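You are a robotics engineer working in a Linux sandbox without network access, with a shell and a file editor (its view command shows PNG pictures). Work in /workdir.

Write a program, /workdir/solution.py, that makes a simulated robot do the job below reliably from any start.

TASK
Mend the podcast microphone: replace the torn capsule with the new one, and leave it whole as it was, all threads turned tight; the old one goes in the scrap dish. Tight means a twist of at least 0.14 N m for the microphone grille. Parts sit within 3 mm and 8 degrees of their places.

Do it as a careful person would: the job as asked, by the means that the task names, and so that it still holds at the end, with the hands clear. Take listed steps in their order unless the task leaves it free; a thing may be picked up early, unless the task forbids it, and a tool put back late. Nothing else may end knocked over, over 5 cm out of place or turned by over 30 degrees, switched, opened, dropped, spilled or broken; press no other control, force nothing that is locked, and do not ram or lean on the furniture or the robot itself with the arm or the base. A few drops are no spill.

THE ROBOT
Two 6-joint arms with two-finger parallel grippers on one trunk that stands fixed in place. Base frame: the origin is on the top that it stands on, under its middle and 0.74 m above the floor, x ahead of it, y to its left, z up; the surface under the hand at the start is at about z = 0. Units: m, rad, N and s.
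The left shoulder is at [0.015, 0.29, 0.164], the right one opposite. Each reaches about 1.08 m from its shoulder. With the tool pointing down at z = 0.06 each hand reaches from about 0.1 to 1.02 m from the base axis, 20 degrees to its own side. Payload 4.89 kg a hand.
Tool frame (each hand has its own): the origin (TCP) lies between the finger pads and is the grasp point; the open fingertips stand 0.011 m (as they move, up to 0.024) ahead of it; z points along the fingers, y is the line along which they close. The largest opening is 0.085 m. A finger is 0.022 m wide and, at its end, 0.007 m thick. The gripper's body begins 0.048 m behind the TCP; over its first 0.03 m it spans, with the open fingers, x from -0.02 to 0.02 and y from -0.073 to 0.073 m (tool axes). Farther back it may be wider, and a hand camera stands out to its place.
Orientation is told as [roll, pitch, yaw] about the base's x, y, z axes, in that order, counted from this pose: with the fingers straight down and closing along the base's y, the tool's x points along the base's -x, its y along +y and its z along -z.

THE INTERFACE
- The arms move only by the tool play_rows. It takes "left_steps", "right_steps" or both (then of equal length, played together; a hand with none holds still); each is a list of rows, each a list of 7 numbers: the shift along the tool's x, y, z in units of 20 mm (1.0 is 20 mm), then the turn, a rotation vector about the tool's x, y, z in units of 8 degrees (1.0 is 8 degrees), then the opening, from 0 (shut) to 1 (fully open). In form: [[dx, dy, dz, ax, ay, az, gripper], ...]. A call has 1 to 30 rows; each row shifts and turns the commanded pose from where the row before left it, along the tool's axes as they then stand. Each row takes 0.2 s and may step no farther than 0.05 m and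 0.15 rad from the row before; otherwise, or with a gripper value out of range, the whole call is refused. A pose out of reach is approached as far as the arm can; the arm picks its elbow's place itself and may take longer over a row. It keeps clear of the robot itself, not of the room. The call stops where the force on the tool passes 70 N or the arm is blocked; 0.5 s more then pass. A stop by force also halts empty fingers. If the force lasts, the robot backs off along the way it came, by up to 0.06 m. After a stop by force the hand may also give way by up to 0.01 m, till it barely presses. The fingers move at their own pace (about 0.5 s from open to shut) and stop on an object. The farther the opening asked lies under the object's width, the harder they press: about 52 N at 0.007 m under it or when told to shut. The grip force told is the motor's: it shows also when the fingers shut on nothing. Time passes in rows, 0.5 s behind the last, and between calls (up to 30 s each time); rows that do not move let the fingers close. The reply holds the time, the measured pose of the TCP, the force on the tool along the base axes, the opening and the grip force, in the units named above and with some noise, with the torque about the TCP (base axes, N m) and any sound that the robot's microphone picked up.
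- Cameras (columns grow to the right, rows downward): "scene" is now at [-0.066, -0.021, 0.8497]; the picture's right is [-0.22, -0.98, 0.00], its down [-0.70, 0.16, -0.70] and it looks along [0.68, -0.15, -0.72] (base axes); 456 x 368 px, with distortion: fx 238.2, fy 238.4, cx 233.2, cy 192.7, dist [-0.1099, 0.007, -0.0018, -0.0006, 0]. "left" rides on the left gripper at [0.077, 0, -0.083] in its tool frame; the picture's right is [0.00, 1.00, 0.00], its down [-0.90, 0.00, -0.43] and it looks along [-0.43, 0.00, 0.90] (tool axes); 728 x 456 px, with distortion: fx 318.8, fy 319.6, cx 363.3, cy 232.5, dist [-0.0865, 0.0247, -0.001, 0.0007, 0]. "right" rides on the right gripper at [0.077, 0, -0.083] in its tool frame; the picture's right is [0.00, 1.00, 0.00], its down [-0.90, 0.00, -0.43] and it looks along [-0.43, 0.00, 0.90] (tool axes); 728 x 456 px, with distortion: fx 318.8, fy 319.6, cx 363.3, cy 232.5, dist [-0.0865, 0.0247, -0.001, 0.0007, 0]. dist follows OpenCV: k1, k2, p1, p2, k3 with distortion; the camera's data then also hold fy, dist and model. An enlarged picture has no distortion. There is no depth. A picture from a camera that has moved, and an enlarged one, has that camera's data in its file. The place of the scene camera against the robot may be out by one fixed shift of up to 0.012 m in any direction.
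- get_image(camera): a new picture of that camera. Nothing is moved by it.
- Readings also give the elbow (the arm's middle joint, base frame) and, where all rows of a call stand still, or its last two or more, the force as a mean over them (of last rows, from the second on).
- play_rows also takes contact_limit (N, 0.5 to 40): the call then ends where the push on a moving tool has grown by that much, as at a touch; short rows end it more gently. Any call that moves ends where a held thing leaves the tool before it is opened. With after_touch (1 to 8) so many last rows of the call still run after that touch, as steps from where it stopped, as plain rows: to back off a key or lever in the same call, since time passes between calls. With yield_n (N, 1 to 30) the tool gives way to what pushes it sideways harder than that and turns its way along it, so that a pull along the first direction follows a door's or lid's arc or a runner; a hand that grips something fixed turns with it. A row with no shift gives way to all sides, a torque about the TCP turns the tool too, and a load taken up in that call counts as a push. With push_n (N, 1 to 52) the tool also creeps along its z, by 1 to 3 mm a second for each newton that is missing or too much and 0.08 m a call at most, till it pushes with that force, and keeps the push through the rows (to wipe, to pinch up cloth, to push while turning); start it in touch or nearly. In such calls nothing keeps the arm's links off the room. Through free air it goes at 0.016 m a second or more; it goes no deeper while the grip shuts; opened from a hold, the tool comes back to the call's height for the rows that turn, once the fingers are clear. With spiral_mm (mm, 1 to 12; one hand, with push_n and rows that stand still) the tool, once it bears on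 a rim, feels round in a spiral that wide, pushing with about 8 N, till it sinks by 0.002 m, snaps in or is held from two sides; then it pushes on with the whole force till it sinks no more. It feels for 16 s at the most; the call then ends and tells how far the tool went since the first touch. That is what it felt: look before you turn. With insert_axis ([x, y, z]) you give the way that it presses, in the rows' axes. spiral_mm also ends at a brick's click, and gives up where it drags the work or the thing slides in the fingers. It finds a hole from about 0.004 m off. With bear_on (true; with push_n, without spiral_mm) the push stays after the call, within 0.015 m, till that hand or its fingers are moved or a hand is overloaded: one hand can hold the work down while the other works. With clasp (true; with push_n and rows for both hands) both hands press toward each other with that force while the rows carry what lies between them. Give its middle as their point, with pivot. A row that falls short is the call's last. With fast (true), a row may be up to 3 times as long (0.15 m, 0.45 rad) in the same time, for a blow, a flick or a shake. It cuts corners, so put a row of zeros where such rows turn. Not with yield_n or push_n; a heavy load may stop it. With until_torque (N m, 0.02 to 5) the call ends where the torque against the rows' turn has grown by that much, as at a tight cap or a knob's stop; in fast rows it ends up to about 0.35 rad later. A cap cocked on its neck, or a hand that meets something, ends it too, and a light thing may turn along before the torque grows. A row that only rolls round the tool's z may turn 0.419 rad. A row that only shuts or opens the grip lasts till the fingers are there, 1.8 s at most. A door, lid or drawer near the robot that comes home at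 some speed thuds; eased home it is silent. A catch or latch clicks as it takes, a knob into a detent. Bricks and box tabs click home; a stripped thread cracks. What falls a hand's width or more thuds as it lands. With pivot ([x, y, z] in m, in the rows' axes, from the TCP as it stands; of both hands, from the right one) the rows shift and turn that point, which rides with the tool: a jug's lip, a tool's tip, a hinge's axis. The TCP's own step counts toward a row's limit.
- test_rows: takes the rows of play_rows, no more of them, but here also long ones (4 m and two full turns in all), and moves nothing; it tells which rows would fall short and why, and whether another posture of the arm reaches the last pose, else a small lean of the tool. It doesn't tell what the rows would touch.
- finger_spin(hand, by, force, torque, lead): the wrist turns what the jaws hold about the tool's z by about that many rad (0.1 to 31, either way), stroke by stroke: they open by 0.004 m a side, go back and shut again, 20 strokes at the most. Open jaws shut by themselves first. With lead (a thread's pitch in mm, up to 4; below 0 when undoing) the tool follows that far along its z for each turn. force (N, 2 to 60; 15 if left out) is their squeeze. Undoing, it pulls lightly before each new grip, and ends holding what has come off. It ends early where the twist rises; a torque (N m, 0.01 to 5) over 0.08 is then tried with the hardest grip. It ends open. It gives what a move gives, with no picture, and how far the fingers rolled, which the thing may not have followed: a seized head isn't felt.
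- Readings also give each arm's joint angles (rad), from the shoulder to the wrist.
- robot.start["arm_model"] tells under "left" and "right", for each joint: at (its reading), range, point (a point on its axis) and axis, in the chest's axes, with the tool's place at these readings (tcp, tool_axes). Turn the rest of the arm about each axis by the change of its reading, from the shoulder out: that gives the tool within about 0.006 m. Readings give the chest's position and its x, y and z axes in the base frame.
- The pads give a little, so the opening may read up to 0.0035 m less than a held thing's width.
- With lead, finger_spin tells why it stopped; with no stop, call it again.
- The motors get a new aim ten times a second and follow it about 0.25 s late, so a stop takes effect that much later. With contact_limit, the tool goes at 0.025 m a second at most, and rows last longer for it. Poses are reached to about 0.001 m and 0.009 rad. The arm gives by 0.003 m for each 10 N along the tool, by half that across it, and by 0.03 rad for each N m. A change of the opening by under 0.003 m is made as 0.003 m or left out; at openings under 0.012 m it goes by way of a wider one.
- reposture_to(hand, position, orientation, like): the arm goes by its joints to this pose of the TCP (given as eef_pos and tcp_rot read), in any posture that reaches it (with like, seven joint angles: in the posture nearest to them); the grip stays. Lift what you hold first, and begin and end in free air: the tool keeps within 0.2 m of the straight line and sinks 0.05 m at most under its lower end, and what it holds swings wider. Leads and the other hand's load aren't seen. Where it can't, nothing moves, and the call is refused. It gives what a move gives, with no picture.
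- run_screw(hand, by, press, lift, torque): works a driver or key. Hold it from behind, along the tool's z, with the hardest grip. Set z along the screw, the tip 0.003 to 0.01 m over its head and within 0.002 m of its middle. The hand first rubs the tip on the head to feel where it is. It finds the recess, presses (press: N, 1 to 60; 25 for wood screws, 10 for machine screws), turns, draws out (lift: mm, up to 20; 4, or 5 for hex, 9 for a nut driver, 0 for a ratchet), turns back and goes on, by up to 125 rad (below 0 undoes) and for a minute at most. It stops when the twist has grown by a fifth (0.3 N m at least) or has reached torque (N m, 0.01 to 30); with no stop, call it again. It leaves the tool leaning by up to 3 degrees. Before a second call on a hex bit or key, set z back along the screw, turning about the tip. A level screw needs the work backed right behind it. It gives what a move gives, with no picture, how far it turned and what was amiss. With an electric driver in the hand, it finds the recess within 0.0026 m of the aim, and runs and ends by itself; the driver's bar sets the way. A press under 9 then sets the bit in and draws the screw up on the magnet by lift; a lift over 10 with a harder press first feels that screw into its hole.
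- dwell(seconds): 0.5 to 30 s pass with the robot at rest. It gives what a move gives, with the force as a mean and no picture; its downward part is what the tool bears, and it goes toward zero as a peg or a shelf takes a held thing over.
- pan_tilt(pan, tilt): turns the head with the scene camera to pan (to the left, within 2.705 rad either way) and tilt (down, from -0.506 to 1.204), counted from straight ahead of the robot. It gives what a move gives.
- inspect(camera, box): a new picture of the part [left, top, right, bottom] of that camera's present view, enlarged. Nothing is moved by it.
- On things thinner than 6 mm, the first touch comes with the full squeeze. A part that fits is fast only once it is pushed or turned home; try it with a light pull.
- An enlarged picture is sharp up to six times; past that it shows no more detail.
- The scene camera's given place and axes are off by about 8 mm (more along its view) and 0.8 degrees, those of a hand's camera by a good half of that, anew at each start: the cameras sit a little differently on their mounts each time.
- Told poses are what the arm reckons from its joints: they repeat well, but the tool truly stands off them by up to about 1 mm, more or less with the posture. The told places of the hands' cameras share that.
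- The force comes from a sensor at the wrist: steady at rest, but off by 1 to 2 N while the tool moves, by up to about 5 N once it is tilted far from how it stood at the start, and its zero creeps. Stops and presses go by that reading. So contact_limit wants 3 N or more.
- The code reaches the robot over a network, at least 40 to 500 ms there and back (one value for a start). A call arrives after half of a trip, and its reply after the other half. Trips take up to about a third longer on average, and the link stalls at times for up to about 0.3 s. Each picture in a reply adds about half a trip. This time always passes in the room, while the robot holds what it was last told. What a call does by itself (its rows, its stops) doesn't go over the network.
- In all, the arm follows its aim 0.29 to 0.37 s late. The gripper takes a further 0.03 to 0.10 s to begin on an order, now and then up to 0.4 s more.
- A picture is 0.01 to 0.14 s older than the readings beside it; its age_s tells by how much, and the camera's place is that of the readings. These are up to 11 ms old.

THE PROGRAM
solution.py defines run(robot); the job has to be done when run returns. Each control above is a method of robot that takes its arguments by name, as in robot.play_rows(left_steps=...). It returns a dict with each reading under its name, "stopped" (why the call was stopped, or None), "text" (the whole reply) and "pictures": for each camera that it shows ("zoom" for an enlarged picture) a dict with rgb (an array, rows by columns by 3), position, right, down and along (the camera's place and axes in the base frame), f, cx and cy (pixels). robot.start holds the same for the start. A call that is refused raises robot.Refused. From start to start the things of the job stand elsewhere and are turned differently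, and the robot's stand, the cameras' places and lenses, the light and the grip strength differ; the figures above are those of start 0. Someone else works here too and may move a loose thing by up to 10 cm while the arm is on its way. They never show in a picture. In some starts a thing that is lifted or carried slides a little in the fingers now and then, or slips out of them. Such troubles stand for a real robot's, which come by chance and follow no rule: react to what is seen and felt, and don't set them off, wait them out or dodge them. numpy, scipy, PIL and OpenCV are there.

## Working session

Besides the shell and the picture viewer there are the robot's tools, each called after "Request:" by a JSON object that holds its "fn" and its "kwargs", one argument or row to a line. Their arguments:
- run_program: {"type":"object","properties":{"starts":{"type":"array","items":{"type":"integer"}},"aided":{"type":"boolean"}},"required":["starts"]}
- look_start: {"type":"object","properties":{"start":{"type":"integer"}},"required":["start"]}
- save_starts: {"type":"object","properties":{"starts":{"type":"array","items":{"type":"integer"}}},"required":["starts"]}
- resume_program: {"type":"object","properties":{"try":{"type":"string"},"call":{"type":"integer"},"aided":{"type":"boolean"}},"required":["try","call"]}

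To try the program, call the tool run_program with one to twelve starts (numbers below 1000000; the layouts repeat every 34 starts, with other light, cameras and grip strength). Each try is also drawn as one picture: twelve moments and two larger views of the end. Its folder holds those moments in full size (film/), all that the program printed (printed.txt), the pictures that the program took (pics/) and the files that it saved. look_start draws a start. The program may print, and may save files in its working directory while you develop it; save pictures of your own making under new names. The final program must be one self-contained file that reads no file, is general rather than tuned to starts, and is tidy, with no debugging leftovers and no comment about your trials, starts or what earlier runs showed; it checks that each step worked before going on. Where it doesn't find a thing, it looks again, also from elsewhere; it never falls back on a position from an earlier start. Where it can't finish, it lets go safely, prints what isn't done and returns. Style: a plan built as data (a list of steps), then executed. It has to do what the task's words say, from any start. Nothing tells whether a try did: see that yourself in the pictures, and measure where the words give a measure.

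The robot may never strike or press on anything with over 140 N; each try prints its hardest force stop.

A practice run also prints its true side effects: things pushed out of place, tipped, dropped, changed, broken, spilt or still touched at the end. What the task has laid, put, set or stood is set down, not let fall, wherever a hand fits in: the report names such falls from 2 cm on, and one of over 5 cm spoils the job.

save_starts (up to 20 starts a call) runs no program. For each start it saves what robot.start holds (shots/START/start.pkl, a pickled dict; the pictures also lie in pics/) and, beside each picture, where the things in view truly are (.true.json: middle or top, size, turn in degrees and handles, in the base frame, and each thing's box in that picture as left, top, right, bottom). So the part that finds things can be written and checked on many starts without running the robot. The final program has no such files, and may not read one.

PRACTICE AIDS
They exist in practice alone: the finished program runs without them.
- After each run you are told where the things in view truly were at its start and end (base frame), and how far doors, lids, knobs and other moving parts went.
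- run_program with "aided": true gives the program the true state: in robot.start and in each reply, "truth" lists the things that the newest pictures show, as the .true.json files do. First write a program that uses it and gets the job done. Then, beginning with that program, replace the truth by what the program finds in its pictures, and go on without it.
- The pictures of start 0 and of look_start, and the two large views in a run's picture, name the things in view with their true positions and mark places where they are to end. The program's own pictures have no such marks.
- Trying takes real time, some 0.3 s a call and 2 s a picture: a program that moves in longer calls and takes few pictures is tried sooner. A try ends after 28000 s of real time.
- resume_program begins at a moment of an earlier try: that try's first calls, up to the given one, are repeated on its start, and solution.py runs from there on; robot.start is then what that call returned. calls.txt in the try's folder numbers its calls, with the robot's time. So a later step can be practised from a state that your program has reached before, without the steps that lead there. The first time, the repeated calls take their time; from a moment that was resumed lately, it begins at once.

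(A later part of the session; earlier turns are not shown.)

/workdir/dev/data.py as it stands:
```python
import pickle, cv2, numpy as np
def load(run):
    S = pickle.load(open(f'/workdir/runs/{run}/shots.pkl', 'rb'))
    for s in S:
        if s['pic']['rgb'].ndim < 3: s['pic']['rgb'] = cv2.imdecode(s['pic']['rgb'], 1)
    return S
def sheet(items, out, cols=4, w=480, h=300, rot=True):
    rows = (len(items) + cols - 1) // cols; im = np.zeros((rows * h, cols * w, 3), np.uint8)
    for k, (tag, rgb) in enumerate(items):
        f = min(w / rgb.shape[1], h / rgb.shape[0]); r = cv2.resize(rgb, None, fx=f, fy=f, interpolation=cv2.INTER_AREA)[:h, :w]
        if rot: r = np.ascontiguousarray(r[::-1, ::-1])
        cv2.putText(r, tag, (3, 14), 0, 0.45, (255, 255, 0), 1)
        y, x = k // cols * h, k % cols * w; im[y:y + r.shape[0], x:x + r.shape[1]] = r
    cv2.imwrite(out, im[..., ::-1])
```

View /tmp/s.png

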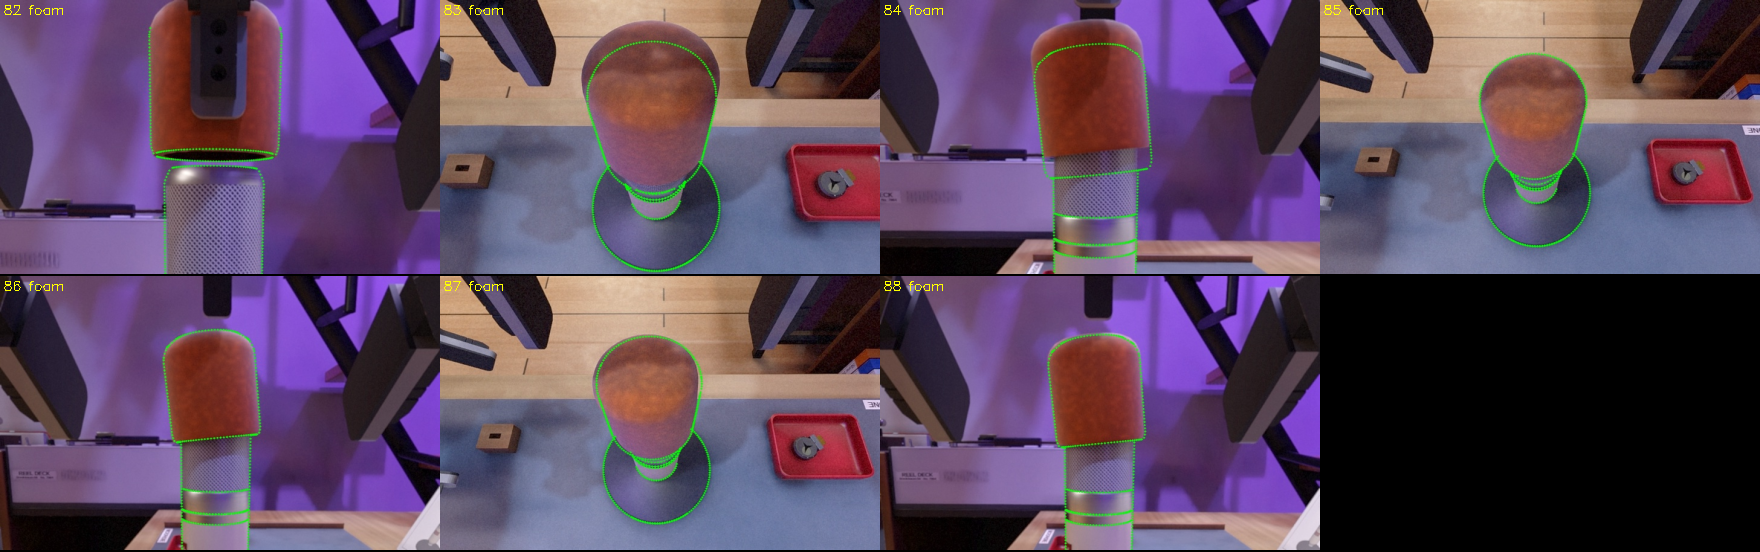

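Request:
{"fn": "run_program", "kwargs": {
  "starts": [81,82,83,84,85,86,87,88,89,90,91,92]
}}

```text
start 81: the program ran to its end; ended at 954 s after 480 calls; force stops 0; side effects: none; picture: runs/049_start81/film.png
truly, at the start (base frame, m): foam windscreen middle [0.59, -0.015, 0.164], turned 90.0 degrees; new capsule middle [0.62, 0.185, 0.045], turned 90.0 degrees; microphone grille middle [0.59, -0.015, 0.153], turned 90.0 degrees; scrap dish top [0.61, -0.215, 0.014], turned 90.0 degrees; scrap dish middle [0.61, -0.215, 0.021], turned 90.0 degrees; podcast microphone middle [0.59, -0.015, 0.074], turned 90.0 degrees
truly, at the end (base frame, m): foam windscreen middle [0.499, -0.118, 0.042], turned -79.0 degrees; new capsule middle [0.59, -0.014, 0.151], turned 92.0 degrees; microphone grille middle [0.59, -0.014, 0.153], turned 55.0 degrees; torn capsule middle [0.605, -0.206, 0.02], turned -155.0 degrees; scrap dish top [0.61, -0.215, 0.014], turned 90.0 degrees; podcast microphone middle [0.59, -0.014, 0.074], turned 91.0 degrees; microphone leaflet middle [0.204, -0.062, 0.133], turned 94.0 degrees; podcast microphone tray middle [0.52, -0.015, 0.016], turned 90.0 degrees; scrap dish middle [0.61, -0.215, 0.021], turned 90.0 degrees
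Setback in the step "take off the foam": the foam has left the fingers.
Setback in the step "put on the foam": the foam has left the fingers.
Setback in the step "put on the foam": the foam is not where it was.
Setback in the step "put on the foam": something is in the way of the foam.
Setback in the step "put on the foam": something is in the way of the foam.
Setback in the step "put on the foam": something is in the way of the foam.
Setback in the step "put on the foam": something is in the way of the foam.
Setback in the step "put on the foam": something is in the way of the foam.
Setback in the step "put on the foam": something is in the way of the foam.
Setback in the step "put on the foam": something is in the way of the foam.
Setback in the step "put on the foam": something is in the way of the foam.
Not done: put on the foam.

start 82: the program ran to its end; ended at 590 s after 362 calls; force stops 0; side effects: none; picture: runs/049_start82/film.png
truly, at the start (base frame, m): foam windscreen middle [0.54, -0.065, 0.164], turned 90.0 degrees; new capsule middle [0.57, 0.135, 0.045], turned 90.0 degrees; microphone grille middle [0.54, -0.065, 0.153], turned 90.0 degrees; scrap dish top [0.56, -0.265, 0.014], turned 90.0 degrees; scrap dish middle [0.56, -0.265, 0.021], turned 90.0 degrees; podcast microphone middle [0.54, -0.065, 0.074], turned 90.0 degrees; podcast microphone tray middle [0.47, -0.065, 0.016], turned 90.0 degrees; microphone leaflet middle [0.175, -0.01, 0.133], turned 93.0 degrees; reel deck zero button middle [0.542, -0.725, 0.154], slid to -0.0 (shut 0.0, open 0.002); reel deck stop button middle [0.584, -0.725, 0.154], slid to -0.0 (shut 0.0, open 0.002)
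truly, at the end (base frame, m): foam windscreen middle [0.541, -0.066, 0.164], turned 91.0 degrees; new capsule middle [0.541, -0.066, 0.151], turned 92.0 degrees; microphone grille middle [0.541, -0.066, 0.153], turned 114.0 degrees; torn capsule middle [0.56, -0.264, 0.02], turned -155.0 degrees; scrap dish top [0.56, -0.265, 0.014], turned 90.0 degrees; podcast microphone middle [0.541, -0.066, 0.074], turned 91.0 degrees; podcast microphone tray middle [0.47, -0.065, 0.016], turned 90.0 degrees; scrap dish middle [0.56, -0.265, 0.021], turned 90.0 degrees; microphone leaflet middle [0.175, -0.01, 0.133], turned 93.0 degrees
truly, parts that move: reel deck zero button slides from 0 (shut) to 2 (open) mm: -0 at the start, -0 to -0 on the way, -0 at the end; reel deck stop button slides from 0 (shut) to 2 (open) mm: -0 at the start, -0 to -0 on the way, -0 at the end
The microphone is mended.

start 83: the program ran to its end; ended at 565 s after 377 calls; force stops 0; side effects: none; picture: runs/049_start83/film.png
truly, at the start (base frame, m): foam windscreen middle [0.59, -0.015, 0.164], turned 90.0 degrees; new capsule middle [0.62, 0.185, 0.045], turned 90.0 degrees; microphone grille middle [0.59, -0.015, 0.153], turned 90.0 degrees; scrap dish top [0.61, -0.215, 0.014], turned 90.0 degrees; scrap dish middle [0.61, -0.215, 0.021], turned 90.0 degrees; podcast microphone middle [0.59, -0.015, 0.074], turned 90.0 degrees; podcast microphone tray middle [0.52, -0.015, 0.016], turned 90.0 degrees; microphone leaflet middle [0.21, 0.008, 0.133], turned 87.0 degrees
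truly, at the end (base frame, m): foam windscreen middle [0.587, -0.015, 0.164], turned 99.0 degrees; new capsule middle [0.587, -0.015, 0.151], turned 92.0 degrees; microphone grille middle [0.587, -0.015, 0.153], turned 101.0 degrees; torn capsule middle [0.606, -0.207, 0.02], turned -163.0 degrees; scrap dish top [0.61, -0.215, 0.014], turned 90.0 degrees; podcast microphone middle [0.587, -0.015, 0.074], turned 92.0 degrees; podcast microphone tray middle [0.52, -0.015, 0.016], turned 90.0 degrees; scrap dish middle [0.61, -0.215, 0.021], turned 90.0 degrees
The microphone is mended.

start 84: the program ran to its end; ended at 597 s after 366 calls; force stops 0; side effects: none; picture: runs/049_start84/film.png
truly, at the start (base frame, m): foam windscreen middle [0.59, -0.065, 0.164], turned 90.0 degrees; new capsule middle [0.62, 0.135, 0.045], turned 90.0 degrees; microphone grille middle [0.59, -0.065, 0.153], turned 90.0 degrees; scrap dish top [0.61, -0.265, 0.014], turned 90.0 degrees; scrap dish middle [0.61, -0.265, 0.021], turned 90.0 degrees; podcast microphone middle [0.59, -0.065, 0.074], turned 90.0 degrees; podcast microphone tray middle [0.52, -0.065, 0.016], turned 90.0 degrees; microphone leaflet middle [0.194, -0.138, 0.133], turned 89.0 degrees
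truly, at the end (base frame, m): foam windscreen middle [0.59, -0.065, 0.164], turned 101.0 degrees; new capsule middle [0.59, -0.065, 0.151], turned 91.0 degrees; microphone grille middle [0.59, -0.065, 0.153], turned 115.0 degrees; torn capsule middle [0.61, -0.263, 0.02], turned -154.0 degrees; scrap dish top [0.61, -0.265, 0.014], turned 90.0 degrees; podcast microphone middle [0.59, -0.065, 0.074], turned 91.0 degrees; podcast microphone tray middle [0.52, -0.065, 0.016], turned 90.0 degrees; scrap dish middle [0.61, -0.265, 0.021], turned 90.0 degrees
The microphone is mended.

start 85: the program ran to its end; ended at 751 s after 369 calls; force stops 0; side effects: none; picture: runs/049_start85/film.png
truly, at the start (base frame, m): foam windscreen middle [0.54, -0.065, 0.164], turned 90.0 degrees; new capsule middle [0.57, 0.135, 0.045], turned 90.0 degrees; microphone grille middle [0.54, -0.065, 0.153], turned 90.0 degrees; scrap dish top [0.56, -0.265, 0.014], turned 90.0 degrees; podcast microphone middle [0.54, -0.065, 0.074], turned 90.0 degrees; scrap dish middle [0.56, -0.265, 0.021], turned 90.0 degrees; microphone leaflet middle [0.178, -0.096, 0.133], turned 86.0 degrees; podcast microphone tray middle [0.47, -0.065, 0.016], turned 90.0 degrees
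truly, at the end (base frame, m): foam windscreen middle [0.541, -0.063, 0.164], turned 99.0 degrees; new capsule middle [0.541, -0.063, 0.151], turned 90.0 degrees; microphone grille middle [0.541, -0.063, 0.153], turned 121.0 degrees; torn capsule middle [0.557, -0.258, 0.02], turned -155.0 degrees; scrap dish top [0.56, -0.265, 0.014], turned 90.0 degrees; podcast microphone middle [0.541, -0.063, 0.074], turned 91.0 degrees; podcast microphone tray middle [0.47, -0.065, 0.016], turned 90.0 degrees; scrap dish middle [0.56, -0.265, 0.021], turned 90.0 degrees; microphone leaflet middle [0.178, -0.096, 0.133], turned 86.0 degrees
The microphone is mended.

start 86: the program ran to its end; ended at 567 s after 361 calls; force stops 0; side effects: none; picture: runs/049_start86/film.png
truly, at the start (base frame, m): foam windscreen middle [0.59, -0.065, 0.164], turned 90.0 degrees; new capsule middle [0.62, 0.135, 0.045], turned 90.0 degrees; microphone grille middle [0.59, -0.065, 0.153], turned 90.0 degrees; scrap dish top [0.61, -0.265, 0.014], turned 90.0 degrees; podcast microphone middle [0.59, -0.065, 0.074], turned 90.0 degrees; scrap dish middle [0.61, -0.265, 0.021], turned 90.0 degrees; podcast microphone tray middle [0.52, -0.065, 0.016], turned 90.0 degrees
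truly, at the end (base frame, m): foam windscreen middle [0.592, -0.065, 0.164], turned 94.0 degrees; new capsule middle [0.593, -0.065, 0.151], turned 91.0 degrees; microphone grille middle [0.593, -0.065, 0.153], turned 116.0 degrees; torn capsule middle [0.606, -0.261, 0.02], turned -155.0 degrees; scrap dish top [0.61, -0.265, 0.014], turned 90.0 degrees; podcast microphone middle [0.593, -0.065, 0.074], turned 91.0 degrees; podcast microphone tray middle [0.52, -0.065, 0.016], turned 90.0 degrees; scrap dish middle [0.61, -0.265, 0.021], turned 90.0 degrees
The microphone is mended.

start 87: the program ran to its end; ended at 644 s after 382 calls; force stops 0; side effects: none; picture: runs/049_start87/film.png
truly, at the start (base frame, m): foam windscreen middle [0.59, -0.015, 0.164], turned 90.0 degrees; new capsule middle [0.62, 0.185, 0.045], turned 90.0 degrees; microphone grille middle [0.59, -0.015, 0.153], turned 90.0 degrees; scrap dish top [0.61, -0.215, 0.014], turned 90.0 degrees; scrap dish middle [0.61, -0.215, 0.021], turned 90.0 degrees; podcast microphone middle [0.59, -0.015, 0.074], turned 90.0 degrees; podcast microphone tray middle [0.52, -0.015, 0.016], turned 90.0 degrees
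truly, at the end (base frame, m): foam windscreen middle [0.588, -0.013, 0.164], turned 95.0 degrees; new capsule middle [0.589, -0.014, 0.151], turned 92.0 degrees; microphone grille middle [0.589, -0.014, 0.153], turned 96.0 degrees; torn capsule middle [0.603, -0.212, 0.02], turned -171.0 degrees; scrap dish top [0.61, -0.215, 0.014], turned 90.0 degrees; podcast microphone middle [0.589, -0.014, 0.074], turned 92.0 degrees; podcast microphone tray middle [0.52, -0.015, 0.016], turned 90.0 degrees; scrap dish middle [0.61, -0.215, 0.021], turned 90.0 degrees
Setback in the step "put on the foam": the foam is not where it was.
The microphone is mended.

start 88: the program ran to its end; ended at 690 s after 381 calls; force stops 0; side effects: none; picture: runs/049_start88/film.png
truly, at the start (base frame, m): foam windscreen middle [0.54, -0.065, 0.164], turned 90.0 degrees; new capsule middle [0.57, 0.135, 0.045], turned 90.0 degrees; microphone grille middle [0.54, -0.065, 0.153], turned 90.0 degrees; scrap dish top [0.56, -0.265, 0.014], turned 90.0 degrees; scrap dish middle [0.56, -0.265, 0.021], turned 90.0 degrees; podcast microphone middle [0.54, -0.065, 0.074], turned 90.0 degrees; podcast microphone tray middle [0.47, -0.065, 0.016], turned 90.0 degrees; microphone leaflet middle [0.181, -0.002, 0.133], turned 93.0 degrees
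truly, at the end (base frame, m): foam windscreen middle [0.54, -0.063, 0.164], turned 90.0 degrees; new capsule middle [0.54, -0.062, 0.151], turned 92.0 degrees; microphone grille middle [0.54, -0.062, 0.153], turned 73.0 degrees; torn capsule middle [0.558, -0.256, 0.02], turned -173.0 degrees; scrap dish top [0.56, -0.265, 0.014], turned 90.0 degrees; podcast microphone middle [0.54, -0.062, 0.074], turned 92.0 degrees; podcast microphone tray middle [0.47, -0.065, 0.016], turned 90.0 degrees; scrap dish middle [0.56, -0.265, 0.021], turned 90.0 degrees; microphone leaflet middle [0.181, -0.002, 0.133], turned 93.0 degrees
Setback in the step "screw on the grille": the grille is not where it was.
The microphone is mended.

start 89: the program ran to its end; ended at 706 s after 354 calls; force stops 0; side effects: none; picture: runs/049_start89/film.png
truly, at the start (base frame, m): foam windscreen middle [0.59, -0.015, 0.164], turned 90.0 degrees; new capsule middle [0.62, 0.185, 0.045], turned 90.0 degrees; microphone grille middle [0.59, -0.015, 0.153], turned 90.0 degrees; scrap dish top [0.61, -0.215, 0.014], turned 90.0 degrees; scrap dish middle [0.61, -0.215, 0.021], turned 90.0 degrees; podcast microphone middle [0.59, -0.015, 0.074], turned 90.0 degrees; podcast microphone tray middle [0.52, -0.015, 0.016], turned 90.0 degrees; reel deck stop button middle [0.634, -0.675, 0.154], slid to -0.0 (shut 0.0, open 0.002); reel deck play button middle [0.676, -0.675, 0.154], slid to -0.0 (shut 0.0, open 0.002); reel deck wind button middle [0.718, -0.675, 0.154], slid to -0.0 (shut 0.0, open 0.002); reel deck rewind button middle [0.76, -0.675, 0.154], slid to -0.0 (shut 0.0, open 0.002); microphone leaflet middle [0.2, 0.012, 0.133], turned 91.0 degrees
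truly, at the end (base frame, m): foam windscreen middle [0.591, -0.015, 0.164], turned 90.0 degrees; new capsule middle [0.591, -0.015, 0.151], turned 91.0 degrees; microphone grille middle [0.591, -0.015, 0.153], turned 90.0 degrees; torn capsule middle [0.606, -0.207, 0.02], turned -155.0 degrees; scrap dish top [0.61, -0.215, 0.014], turned 90.0 degrees; podcast microphone middle [0.591, -0.015, 0.074], turned 91.0 degrees; podcast microphone tray middle [0.52, -0.015, 0.016], turned 90.0 degrees; scrap dish middle [0.61, -0.215, 0.021], turned 90.0 degrees
truly, parts that move: reel deck stop button slides from 0 (shut) to 2 (open) mm: -0 at the start, -0 to -0 on the way, -0 at the end; reel deck play button slides from 0 (shut) to 2 (open) mm: -0 at the start, -0 to -0 on the way, -0 at the end; reel deck wind button slides from 0 (shut) to 2 (open) mm: -0 at the start, -0 to -0 on the way, -0 at the end; reel deck rewind button slides from 0 (shut) to 2 (open) mm: -0 at the start, -0 to -0 on the way, -0 at the end
The microphone is mended.

start 90: the program ran to its end; ended at 620 s after 367 calls; force stops 0; side effects: none; picture: runs/049_start90/film.png
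truly, at the start (base frame, m): foam windscreen middle [0.59, -0.015, 0.164], turned 90.0 degrees; new capsule middle [0.62, 0.185, 0.045], turned 90.0 degrees; microphone grille middle [0.59, -0.015, 0.153], turned 90.0 degrees; scrap dish top [0.61, -0.215, 0.014], turned 90.0 degrees; podcast microphone middle [0.59, -0.015, 0.074], turned 90.0 degrees; scrap dish middle [0.61, -0.215, 0.021], turned 90.0 degrees; podcast microphone tray middle [0.52, -0.015, 0.016], turned 90.0 degrees
truly, at the end (base frame, m): foam windscreen middle [0.589, -0.016, 0.164], turned 99.0 degrees; new capsule middle [0.589, -0.015, 0.151], turned 93.0 degrees; microphone grille middle [0.589, -0.015, 0.153], turned 99.0 degrees; torn capsule middle [0.6, -0.209, 0.02], turned -161.0 degrees; scrap dish top [0.61, -0.215, 0.014], turned 90.0 degrees; podcast microphone middle [0.589, -0.015, 0.074], turned 92.0 degrees; podcast microphone tray middle [0.52, -0.015, 0.016], turned 90.0 degrees; scrap dish middle [0.61, -0.215, 0.021], turned 90.0 degrees
The microphone is mended.

start 91: the program ran to its end; ended at 546 s after 360 calls; force stops 0; side effects: none; picture: runs/049_start91/film.png
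truly, at the start (base frame, m): foam windscreen middle [0.59, -0.065, 0.164], turned 90.0 degrees; new capsule middle [0.62, 0.135, 0.045], turned 90.0 degrees; microphone grille middle [0.59, -0.065, 0.153], turned 90.0 degrees; scrap dish top [0.61, -0.265, 0.014], turned 90.0 degrees; podcast microphone middle [0.59, -0.065, 0.074], turned 90.0 degrees; podcast microphone tray middle [0.52, -0.065, 0.016], turned 90.0 degrees
truly, at the end (base frame, m): foam windscreen middle [0.592, -0.065, 0.164], turned 90.0 degrees; new capsule middle [0.592, -0.065, 0.151], turned 92.0 degrees; microphone grille middle [0.592, -0.065, 0.153], turned 105.0 degrees; torn capsule middle [0.609, -0.261, 0.02], turned -150.0 degrees; scrap dish top [0.61, -0.265, 0.014], turned 90.0 degrees; podcast microphone middle [0.592, -0.065, 0.074], turned 92.0 degrees; podcast microphone tray middle [0.52, -0.065, 0.016], turned 90.0 degrees; scrap dish middle [0.61, -0.265, 0.021], turned 90.0 degrees
The microphone is mended.

start 92: the program ran to its end; ended at 714 s after 367 calls; force stops 0; side effects: none; picture: runs/049_start92/film.png
truly, at the start (base frame, m): foam windscreen middle [0.54, -0.065, 0.164], turned 90.0 degrees; new capsule middle [0.57, 0.135, 0.045], turned 90.0 degrees; microphone grille middle [0.54, -0.065, 0.153], turned 90.0 degrees; scrap dish top [0.56, -0.265, 0.014], turned 90.0 degrees; scrap dish middle [0.56, -0.265, 0.021], turned 90.0 degrees; podcast microphone middle [0.54, -0.065, 0.074], turned 90.0 degrees; podcast microphone tray middle [0.47, -0.065, 0.016], turned 90.0 degrees
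truly, at the end (base frame, m): foam windscreen middle [0.54, -0.062, 0.164], turned 90.0 degrees; new capsule middle [0.54, -0.062, 0.151], turned 91.0 degrees; microphone grille middle [0.54, -0.062, 0.153], turned 113.0 degrees; torn capsule middle [0.557, -0.257, 0.02], turned -155.0 degrees; scrap dish top [0.56, -0.265, 0.014], turned 90.0 degrees; podcast microphone middle [0.54, -0.062, 0.074], turned 92.0 degrees; podcast microphone tray middle [0.47, -0.065, 0.016], turned 90.0 degrees; scrap dish middle [0.56, -0.265, 0.021], turned 90.0 degrees; microphone leaflet middle [0.184, 0.019, 0.133], turned 91.0 degrees
The microphone is mended.
```

```bash
cd /workdir; python3 dev/replay.py 049_start81; grep -v '^   \.' /tmp/log_049_start81.txt | grep -n 'foam\|==\|!!' | cut -c1-150 | awk 'NR<30 || /foam|!!/' | head -90
```

```text
1:== survey microphone t0.0
7:== find dish t43.0
10:== find_spare new capsule t53.2
13:== pull_off foam t62.4
15:!! Setback in the step "take off the foam": the foam has left the fingers.
16:== seek foam t123.1
17:  > measure ov[13, 14] mic .7 -14.3  10.0] | foam 0.10 [-0.05, 0.01] [589.5 -14.3 157.0]
18:  > discover ov[15] foam ag [0.51] [427.6 -74.4  10.0]
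19:  > examine ov[16] foam ag [0.44] [433.9 -72.2  10.0]
20:  > examine ov[17] foam ag [0.5] [448.0 -71.3  12.2]
21:  > discover ov[18] foam ag [0.81] [398.8 -80.5  40.0]
22:  > examine ov[19] foam ag [0.92] [399.4 -80.5  40.0]
23:  > examine ov[20] foam ag [0.93] [399.3 -80.5  40.4]
24:  > examine ov[21] foam ag [0.71] [458.3 -61.0  40.0]
25:  > examine ov[22] foam ag [0.8] [457.2 -61.8  37.2]
26:== unscrew grille t138.7
29:== park grille t245.5
30:  > confirm ov[26] foam ag [0.81] [399.8 -80.2  40.0]
34:== lift_off pop screen t264.7
37:== park pop screen t283.1
39:  > confirm ov[34] foam ag [0.81] [400.6 -80.4  40.0]
43:== unplug torn capsule t306.4
48:== scrap torn capsule t354.3
50:== seek torn capsule t372.2
52:== pick_up new capsule t375.4
55:== plug_in new capsule t411.7
61:== pick_up pop screen t464.1
64:  > confirm ov[56] foam ag [0.81] [400.2 -80.0  40.0]
66:== put_on pop screen t486.9
74:  > confirm ov[67] foam ag [0.82] [400.1 -80.3  40.0]
81:== pick_up foam t680.8
82:  > confirm ov[76] foam ag [0.83] [398.8 -80.0  40.0]
83:  > confirm ov[77] foam ag [0.92] [399.6 -79.5  40.0]
84:== park foam t701.9
85:!! Setback in the step "put on the foam": the foam has left the fingers.
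86:== seek foam t730.7
87:== pick_up foam t730.7
88:  > confirm ov[78] foam ag [0.08] [410.7 -70.5  40.0]
89:  > discover ov[79] foam ag [0.14] [ 385.1 -112.3   10.0]
90:  > examine ov[80] foam ag [0.13] [ 384.3 -108.8   10.0]
91:  > examine ov[81] foam ag [0.26] [ 385.1 -123.8   12.9]
92:  > discover ov[82] foam ag [0.33] [543.6  18.8  40.0]
93:  > examine ov[83] foam ag [0.28] [553.2  19.5  40.0]
94:  > examine ov[84] foam ag [0.37] [552.4   7.1  24.5]
95:  > examine ov[85] foam ag [0.11] [516.8 -52.6  40.0]
96:  > examine ov[86] foam ag [0.3] [534.8 -38.8  56.4]
97:  > confirm ov[87] foam ag [0.04] [400.7 -82.7  40.0]
98:!! Setback in the step "put on the foam": the foam is not where it was.
99:== seek foam t755.5
100:  > discover ov[88] foam ag [0.61] [440.0 116.7  10.0]
101:  > examine ov[89] foam ag [0.54] [439.2 120.3  10.0]
102:  > examine ov[90] foam ag [0.69] [438.3  98.7  14.5]
103:  > discover ov[91] foam ag [0.81] [439.6  86.9  40.0]
104:  > examine ov[92] foam ag [0.92] [440.0  87.2  40.0]
105:  > examine ov[93] foam ag [0.92] [440.0  87.2  39.8]
106:  > examine ov[94] foam ag [0.69] [439.0 147.4  40.0]
107:  > examine ov[95] foam ag [0.82] [439.3 146.5  36.5]
108:== pick_up foam t760.5
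109:  > confirm ov[96] foam ag [0.83] [441.2  86.3  40.0]
110:  > confirm ov[97] foam ag [0.9] [441.2  86.3  40.0]
111:== park foam t794.3
112:!! Setback in the step "put on the foam": something is in the way of the foam.
113:== park foam t817.1
114:!! Setback in the step "put on the foam": something is in the way of the foam.
115:== park foam t832.7
116:!! Setback in the step "put on the foam": something is in the way of the foam.
117:== park foam t848.2
118:!! Setback in the step "put on the foam": something is in the way of the foam.
119:== park foam t863.9
120:!! Setback in the step "put on the foam": something is in the way of the foam.
121:== park foam t880.8
122:!! Setback in the step "put on the foam": something is in the way of the foam.
123:== park foam t896.4
124:!! Setback in the step "put on the foam": something is in the way of the foam.
125:== park foam t913.3
126:!! Setback in the step "put on the foam": something is in the way of the foam.
127:!! Not done: put on the foam.
```

```bash
cd /workdir; awk '/== pull_off foam t62/,/== seek foam t123/' /tmp/log_049_start81.txt | cut -c1-170 | tail -22; echo; awk '/== park foam t701/,/== seek foam t730/' /tmp/log_049_start81.txt | cut -c1-170; echo;  awk '/ov\[97\]/,/== park foam t832/' /tmp/log_049_start81.txt | cut -c1-170; ls runs/049_start81/film
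```

```text
   . #42 t91.2 r n1 [0.5899, -0.0138, 0.1632] [-0.002, -0.002, 1.569] F [1.44, 0.22, 0.86] Tz -0.05 w 0.0575 g 17.3  
   . #43 t93.0 r n4 [0.589, -0.0139, 0.1763] [0.002, -0.002, 1.57] F [3.4, 2.1, -15.8] Tz 0.01 w 0.0575 g 16.6  
   . #44 t94.9 r n4 [0.5895, -0.014, 0.1977] [0.0, -0.003, 1.572] F [0.4, 1.5, -21.7] Tz -0.12 w 0.0572 g 16.8  
   . #45 t96.3 r n2 [0.5892, -0.0136, 0.2092] [-0.005, -0.003, 1.574] F [-1.4, 0.4, -14.2] Tz 0.09 w 0.0572 g 16.7  
   . #46 t98.6 r n2 [0.5894, -0.014, 0.2233] [-0.002, -0.004, 1.573] F [-0.3, -0.2, -0.9] Tz 0.02 w 0.0524 g 1.6  
   . #47 t100.9 r n2 [0.5889, -0.0141, 0.2341] [-0.002, -0.004, 1.573] F [-0.2, -0.2, -0.8] Tz -0.01 w 0.0524 g 0.9  
   . #48 t103.2 r n1 [0.589, -0.0141, 0.2342] [-0.002, -0.004, 1.573] F [-0.05, -0.13, -0.98] Tz 0.06 w 0.0548 g 20.8  row 1 (right hand): the held thing left the tool; t
   . #49 t105.2 l n1 [0.5881, -0.0101, 0.0784] [0.002, -0.96, -1.398] F [1.23, -0.44, 0.5] Tz -0.05 w 0.0748 g 0.1  
   . #50 t106.7 l n2 [0.5775, 0.0471, 0.1181] [0.002, -0.961, -1.396] F [1.0, -0.5, -0.4] Tz 0.0 w 0.0748 g 0.0  
   . #51 t108.5 l n4 [0.5888, 0.1231, 0.1803] [-0.003, -0.962, -1.567] F [1.0, -1.0, 0.9] Tz -0.06 w 0.0848 g 0.1  
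   . #52 t111.1 r n5 [0.5891, -0.0143, 0.2718] [-0.002, -0.003, 1.574] F [0.8, 0.2, -0.7] Tz 0.02 w 0.0459 g 0.0  row 5 (right hand): the held thing left the tool; the co
   . #53 t112.4 r n1 [0.5891, -0.0143, 0.2717] [-0.002, -0.003, 1.574] F [0.53, 0.29, -0.84] Tz 0.01 w 0.0459 g 0.0 thud 
   . #54 t113.7 r n1 [0.5891, -0.0143, 0.2717] [-0.002, -0.003, 1.574] F [0.5, 0.32, -0.88] Tz 0.02 w 0.0459 g 0.0  
!! Setback in the step "take off the foam": the foam has left the fingers.
   . #55 t114.9 r n1 [0.5891, -0.0143, 0.2717] [-0.002, -0.003, 1.574] F [0.47, 0.27, -0.86] Tz 0.01 w 0.0459 g 0.0  
   . #56 t116.2 r n1 [0.5891, -0.0143, 0.2717] [-0.002, -0.003, 1.574] F [0.53, 0.28, -0.88] Tz 0.02 w 0.0459 g 0.1  
   . #57 t118.0 r n1 [0.5891, -0.0143, 0.2717] [-0.002, -0.003, 1.574] F [0.5, 0.27, -0.85] Tz 0.02 w 0.0421 g 0.0  
   . #58 t119.2 r n1 [0.5891, -0.0143, 0.2717] [-0.002, -0.003, 1.574] F [0.5, 0.29, -0.85] Tz 0.01 w 0.0421 g 0.2  
   . #59 t120.4 r n1 [0.5891, -0.0143, 0.2717] [-0.002, -0.003, 1.574] F [0.51, 0.27, -0.86] Tz 0.02 w 0.0421 g 0.0  
   . #60 t121.8 r n1 [0.5891, -0.0143, 0.2717] [-0.002, -0.003, 1.574] F [0.48, 0.28, -0.88] Tz 0.01 w 0.0559 g 0.1  
   . #61 t123.1 r n1 [0.5891, -0.0143, 0.2717] [-0.002, -0.003, 1.574] F [0.49, 0.27, -0.84] Tz 0.01 w 0.0559 g 0.2  
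== seek foam t123.1

== park foam t701.9
   . #352 t704.9 l n9 [0.6381, 0.3474, 0.4314] [0.01, 0.0, -1.569] F [-0.9, 0.2, -0.4] Tz 0.0 w 0.0853 g 0.1  
   . #353 t707.3 r n7 [0.43, -0.0704, 0.2692] [0.005, 0.0, 0.323] F [-0.2, 0.4, -0.9] Tz -0.03 w 0.0567 g 0.9  
   . #354 t710.3 r n10 [0.4453, 0.1517, 0.2686] [0.0, 0.002, 1.574] F [-0.5, 0.0, -0.7] Tz 0.04 w 0.0564 g 1.2  
   . #355 t711.8 r n2 [0.4455, 0.1516, 0.2698] [-0.002, 0.002, 1.572] F [-0.1, -0.2, -0.8] Tz 0.0 w 0.0567 g 1.6  
   . #357 t714.0 r n2 [0.4451, 0.1203, 0.2695] [0.0, 0.0, 1.572] F [-0.2, 0.3, -0.6] Tz 0.03 w 0.0567 g 1.6  
   . #358 t716.7 r n8 [0.4437, 0.1207, 0.0831] [0.002, -0.005, 1.573] F [0.4, 0.2, -1.2] Tz 0.03 w 0.0559 g 0.0  row 8 (right hand): the held thing left the tool; the com
   . #359 t718.0 r n1 [0.4438, 0.1207, 0.0833] [0.002, -0.005, 1.573] F [0.28, -0.02, -1.15] Tz 0.02 w 0.0559 g 0.1  
   . #360 t719.3 r n1 [0.4438, 0.1207, 0.0832] [0.002, -0.005, 1.573] F [0.32, 0.01, -1.15] Tz 0.03 w 0.0559 g 0.0  
!! Setback in the step "put on the foam": the foam has left the fingers.
   . #361 t720.5 r n1 [0.4438, 0.1207, 0.0833] [0.002, -0.005, 1.573] F [0.32, -0.01, -1.12] Tz 0.03 w 0.0559 g 0.0  
   . #362 t721.7 r n1 [0.4438, 0.1207, 0.0832] [0.002, -0.005, 1.573] F [0.31, -0.02, -1.13] Tz 0.03 w 0.0559 g 0.1  
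   . #363 t723.5 r n1 [0.4438, 0.1207, 0.0832] [0.002, -0.005, 1.573] F [0.31, -0.02, -1.14] Tz 0.03 w 0.0521 g 0.2  
   . #364 t724.7 r n1 [0.4438, 0.1207, 0.0832] [0.002, -0.005, 1.573] F [0.3, 0.01, -1.13] Tz 0.02 w 0.0521 g 0.0  
   . #365 t726.1 r n1 [0.4438, 0.1207, 0.0832] [0.002, -0.005, 1.573] F [0.28, 0.04, -1.11] Tz 0.03 w 0.0521 g 0.1  
   . #366 t727.9 r n1 [0.4438, 0.1207, 0.0831] [0.002, -0.005, 1.573] F [0.28, 0.02, -1.1] Tz 0.03 w 0.0659 g 0.1  
   . #367 t730.7 r n9 [0.4436, 0.1205, 0.2606] [0.002, -0.007, 1.572] F [0.0, 0.3, -0.9] Tz 0.02 w 0.0659 g 0.1  
== seek foam t730.7

  > confirm ov[97] foam ag [0.9] [441.2  86.3  40.0]
   . #393 t791.3 r n13 [0.4409, 0.1244, 0.051] [0.002, -0.613, -1.552] F [-2.8, 0.3, -2.6] Tz 0.26 w 0.0759 g 0.3  
   . #394 t792.8 r n1 [0.4408, 0.1245, 0.0509] [0.002, -0.613, -1.562] F [-2.62, 0.45, -2.34] Tz 0.24 w 0.0567 g 1.2  
   . #395 t794.3 r n2 [0.4406, 0.1244, 0.0709] [0.002, -0.611, -1.562] F [-2.5, 0.5, -2.6] Tz 0.22 w 0.0567 g 1.4  
== park foam t794.3
   . #396 t797.7 r n11 [0.4437, 0.1207, 0.268] [0.005, 0.7, -1.571] F [1.4, -0.2, 0.4] Tz 0.14 w 0.0567 g 2.1  
   . #397 t799.2 r n2 [0.4448, 0.1211, 0.2663] [0.005, 0.7, -1.573] F [1.2, 0.5, 0.9] Tz 0.1 w 0.0567 g 1.8  
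   . #399 t802.5 r n7 [0.4449, 0.1118, 0.0869] [0.002, 0.698, -1.572] F [0.8, 0.0, 1.1] Tz 0.09 w 0.0572 g 1.2  
   . #400 t804.1 r n2 [0.4449, 0.1129, 0.0882] [0.002, 0.698, -1.564] F [1.3, -0.5, 1.0] Tz 0.13 w 0.0567 g 2.5  
   . #401 t806.2 r n7 [0.4446, 0.1127, 0.0712] [0.002, 0.698, -1.564] F [1.1, 0.2, 1.0] Tz 0.13 w 0.0567 g 1.6  row 5 (right hand): the force on the tool changed by as mu
   . #402 t807.7 r n4 [0.4448, 0.1129, 0.0699] [0.002, 0.698, -1.564] F [1.4, -0.6, 1.2] Tz 0.13 w 0.0567 g 2.1  row 3 (right hand): the force on the tool changed by as m
   . #403 t809.1 r n4 [0.445, 0.1129, 0.0694] [0.002, 0.698, -1.564] F [1.4, -0.1, 1.0] Tz 0.13 w 0.0567 g 1.1  row 2 (right hand): the force on the tool changed by as mu
!! Setback in the step "put on the foam": something is in the way of the foam.
   . #404 t811.6 r n7 [0.4453, 0.1123, 0.0894] [0.002, 0.698, -1.564] F [0.8, 0.6, 0.6] Tz 0.06 w 0.0564 g 1.2  
   . #405 t814.0 r n1 [0.4454, 0.1123, 0.0898] [0.002, 0.698, -1.564] F [0.82, 0.43, 0.86] Tz 0.04 w 0.0473 g 2.7  row 1 (right hand): the held thing left the tool; the c
   . #406 t817.1 r n10 [0.4451, 0.112, 0.2741] [0.002, 0.696, -1.564] F [0.8, 0.3, 0.4] Tz 0.02 w 0.0464 g 1.8  
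== park foam t817.1
   . #407 t818.6 r n2 [0.4441, 0.1211, 0.2735] [0.002, 0.696, -1.572] F [1.0, -0.3, 1.2] Tz 0.1 w 0.0464 g 1.4  
   . #408 t820.1 r n2 [0.4455, 0.12, 0.2736] [0.002, 0.696, -1.572] F [1.0, -0.5, 1.1] Tz 0.09 w 0.0464 g 1.7  
   . #410 t823.4 r n8 [0.4448, 0.1119, 0.0893] [0.004, 0.703, -1.569] F [1.4, 0.3, 5.2] Tz 0.09 w 0.0473 g 5.1  
   . #411 t824.9 r n2 [0.4451, 0.1121, 0.0883] [-0.002, 0.696, -1.574] F [1.1, -2.8, 7.9] Tz 0.11 w 0.0475 g 6.3  
   . #412 t826.2 r n7 [0.4453, 0.1118, 0.0878] [-0.002, 0.693, -1.574] F [0.6, 0.7, 0.3] Tz 0.06 w 0.0473 g 4.2  row 1 (right hand): the force on the tool changed by as m
!! Setback in the step "put on the foam": something is in the way of the foam.
   . #413 t828.6 r n7 [0.445, 0.1129, 0.1077] [-0.002, 0.695, -1.574] F [1.4, 0.5, 0.6] Tz 0.12 w 0.0464 g 1.8  
   . #414 t829.9 r n1 [0.4451, 0.1129, 0.1076] [-0.002, 0.695, -1.574] F [1.32, 0.58, 0.8] Tz 0.12 w 0.0464 g 1.8  
   . #415 t832.7 r n9 [0.4453, 0.1121, 0.2747] [-0.002, 0.695, -1.567] F [1.2, 0.7, 1.3] Tz 0.12 w 0.0464 g 2.5  
== park foam t832.7
00_0s.png
01_37s.png
02_72s.png
03_107s.png
04_153s.png
05_219s.png
06_306s.png
07_432s.png
08_597s.png
09_702s.png
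10_823s.png
11_954s.png
```

View /workdir/runs/049_start81/film.png

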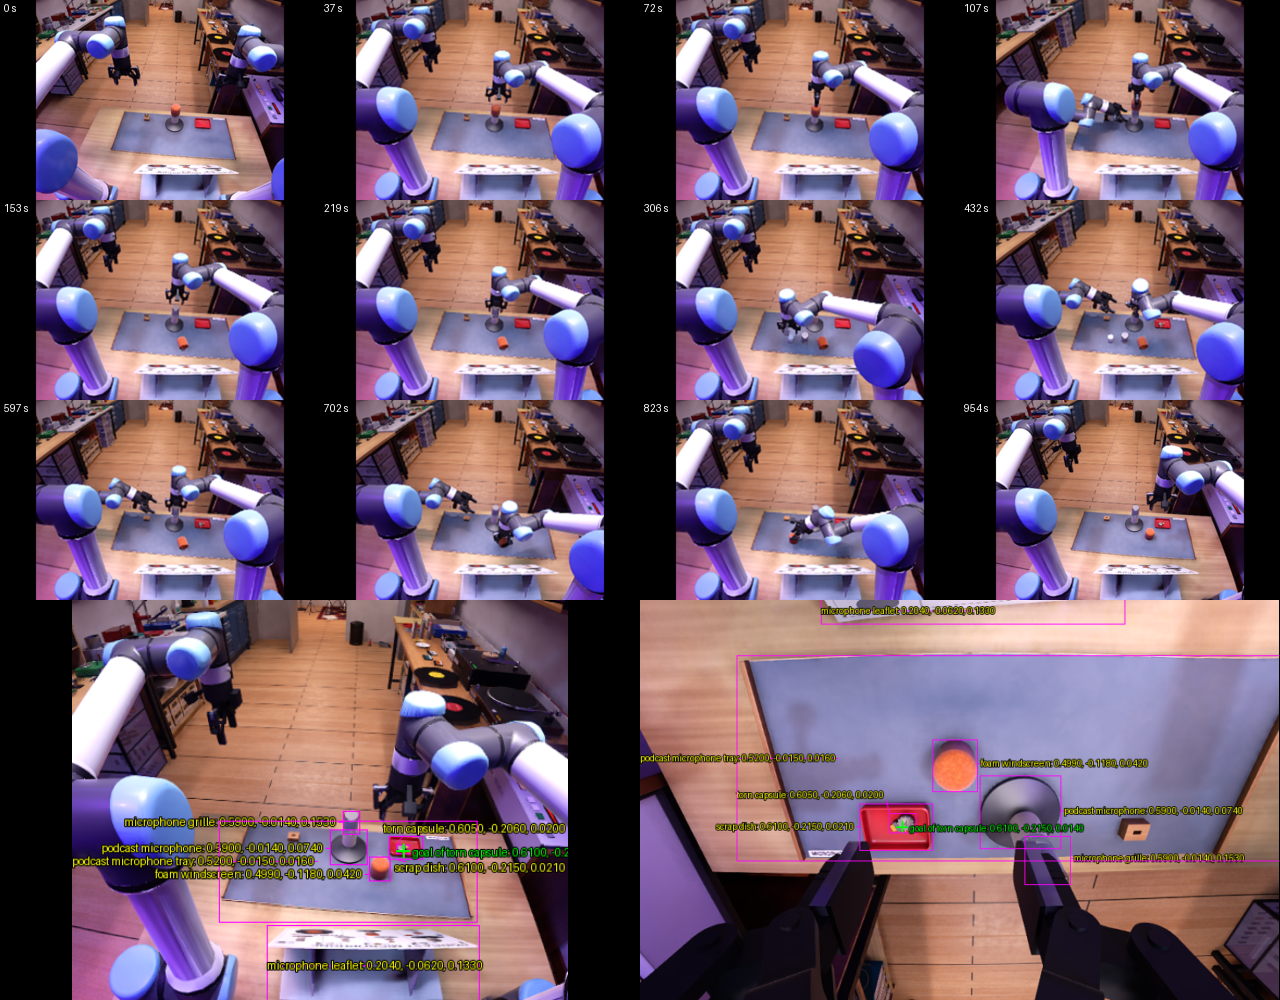

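```bash
cd /workdir; cat > dev/pics.py <<'E'
"""pics.py RUN call-numbers...: the pictures of these inspect calls -> /tmp/s.png"""
import sys; sys.path.insert(0,'/workdir/dev')
from data import *
start,calls=pickle.load(open(f'/workdir/runs/{sys.argv[1]}/rec.pkl','rb'))
items=[]
for n in sys.argv[2:]:
    name,k,r=calls[int(n)-1]
    im=cv2.imdecode(r['pictures']['zoom']['rgb'],1); items.append((f"#{n} {k['camera']}",(255*(im/255.)**0.7).astype(np.uint8)))
sheet(items,'/tmp/s.png',cols=min(3,len(items)),w=560,h=560*456//728+1)
E
python3 dev/pics.py 049_start81 356 392 398 409; cat dev/drops.py | head -30; grep -n inspect runs/049_start81/calls.txt | tail -12 | cut -c1-80
```

```text
import pickle,glob,numpy as np,sys
N=0
for f in sorted(glob.glob(f'/workdir/runs/{sys.argv[1]}_start*/rec.pkl')):
    try: start,calls=pickle.load(open(f,'rb'))
    except Exception as e: continue
    rows=[(i,k,r) for i,(nm,k,r) in enumerate(calls,1) if nm=='play_rows' and isinstance(r,dict) and 'truth' in r]
    if not rows: continue
    N+=1; last=-9
    for j in range(1,len(rows)-3):
        (i0,k0,r0),(i,k,r)=rows[j-1:j+1]
        if 'right_steps' not in k or r0['right_gripper_force']<0.4 or r['right_gripper_force']>0.4 or j<last+4: continue
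        if k['right_steps'][-1][6]*0.085>r0['right_gripper_width']+0.002: continue
        T0={t['name']:t for t in r0['truth'] if 'centre' in t}
        held=[n for n,t in T0.items() if np.linalg.norm(np.array(t['centre'])-r0['right_eef_pos'])<0.04 and 'podcast' not in n and 'dish' not in n]
        for n in held:
            t=m=None
            for x in rows[j+1:j+14]:
                T={t['name']:t for t in x[2]['truth'] if 'centre' in t}; m=T.get('podcast microphone',m)
                if n in T and x[2]['time']>r['time']+3: t=T[n]; break
            if t and m and np.linalg.norm(np.array(t['centre'])-x[2]['right_eef_pos'])>0.04 and t['centre'][2]<T0[n]['centre'][2]+0.2:
                last=j; M=np.array(m['centre'])*[1,1,0]
                print(f.split('/')[3],i,n,'from',((T0[n]['centre']-M)*1e3).round(),'hand',((r['right_eef_pos']-M)*1e3).round(),'to',((t['centre']-M)*1e3).round(),t['tilt'])
            elif not t: print(f.split('/')[3],i,n,'lost from view'); last=j
print(N)
384:384 764.7 s inspect
385:385 773.1 s inspect
387:387 777.3 s inspect
392:392 787.4 s inspect
398:398 799.7 s inspect
409:409 820.5 s inspect
418:418 836.2 s inspect
427:427 851.6 s inspect
436:436 867.2 s inspect
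446:446 884.1 s inspect
455:455 899.6 s inspect
465:465 916.6 s inspect
```

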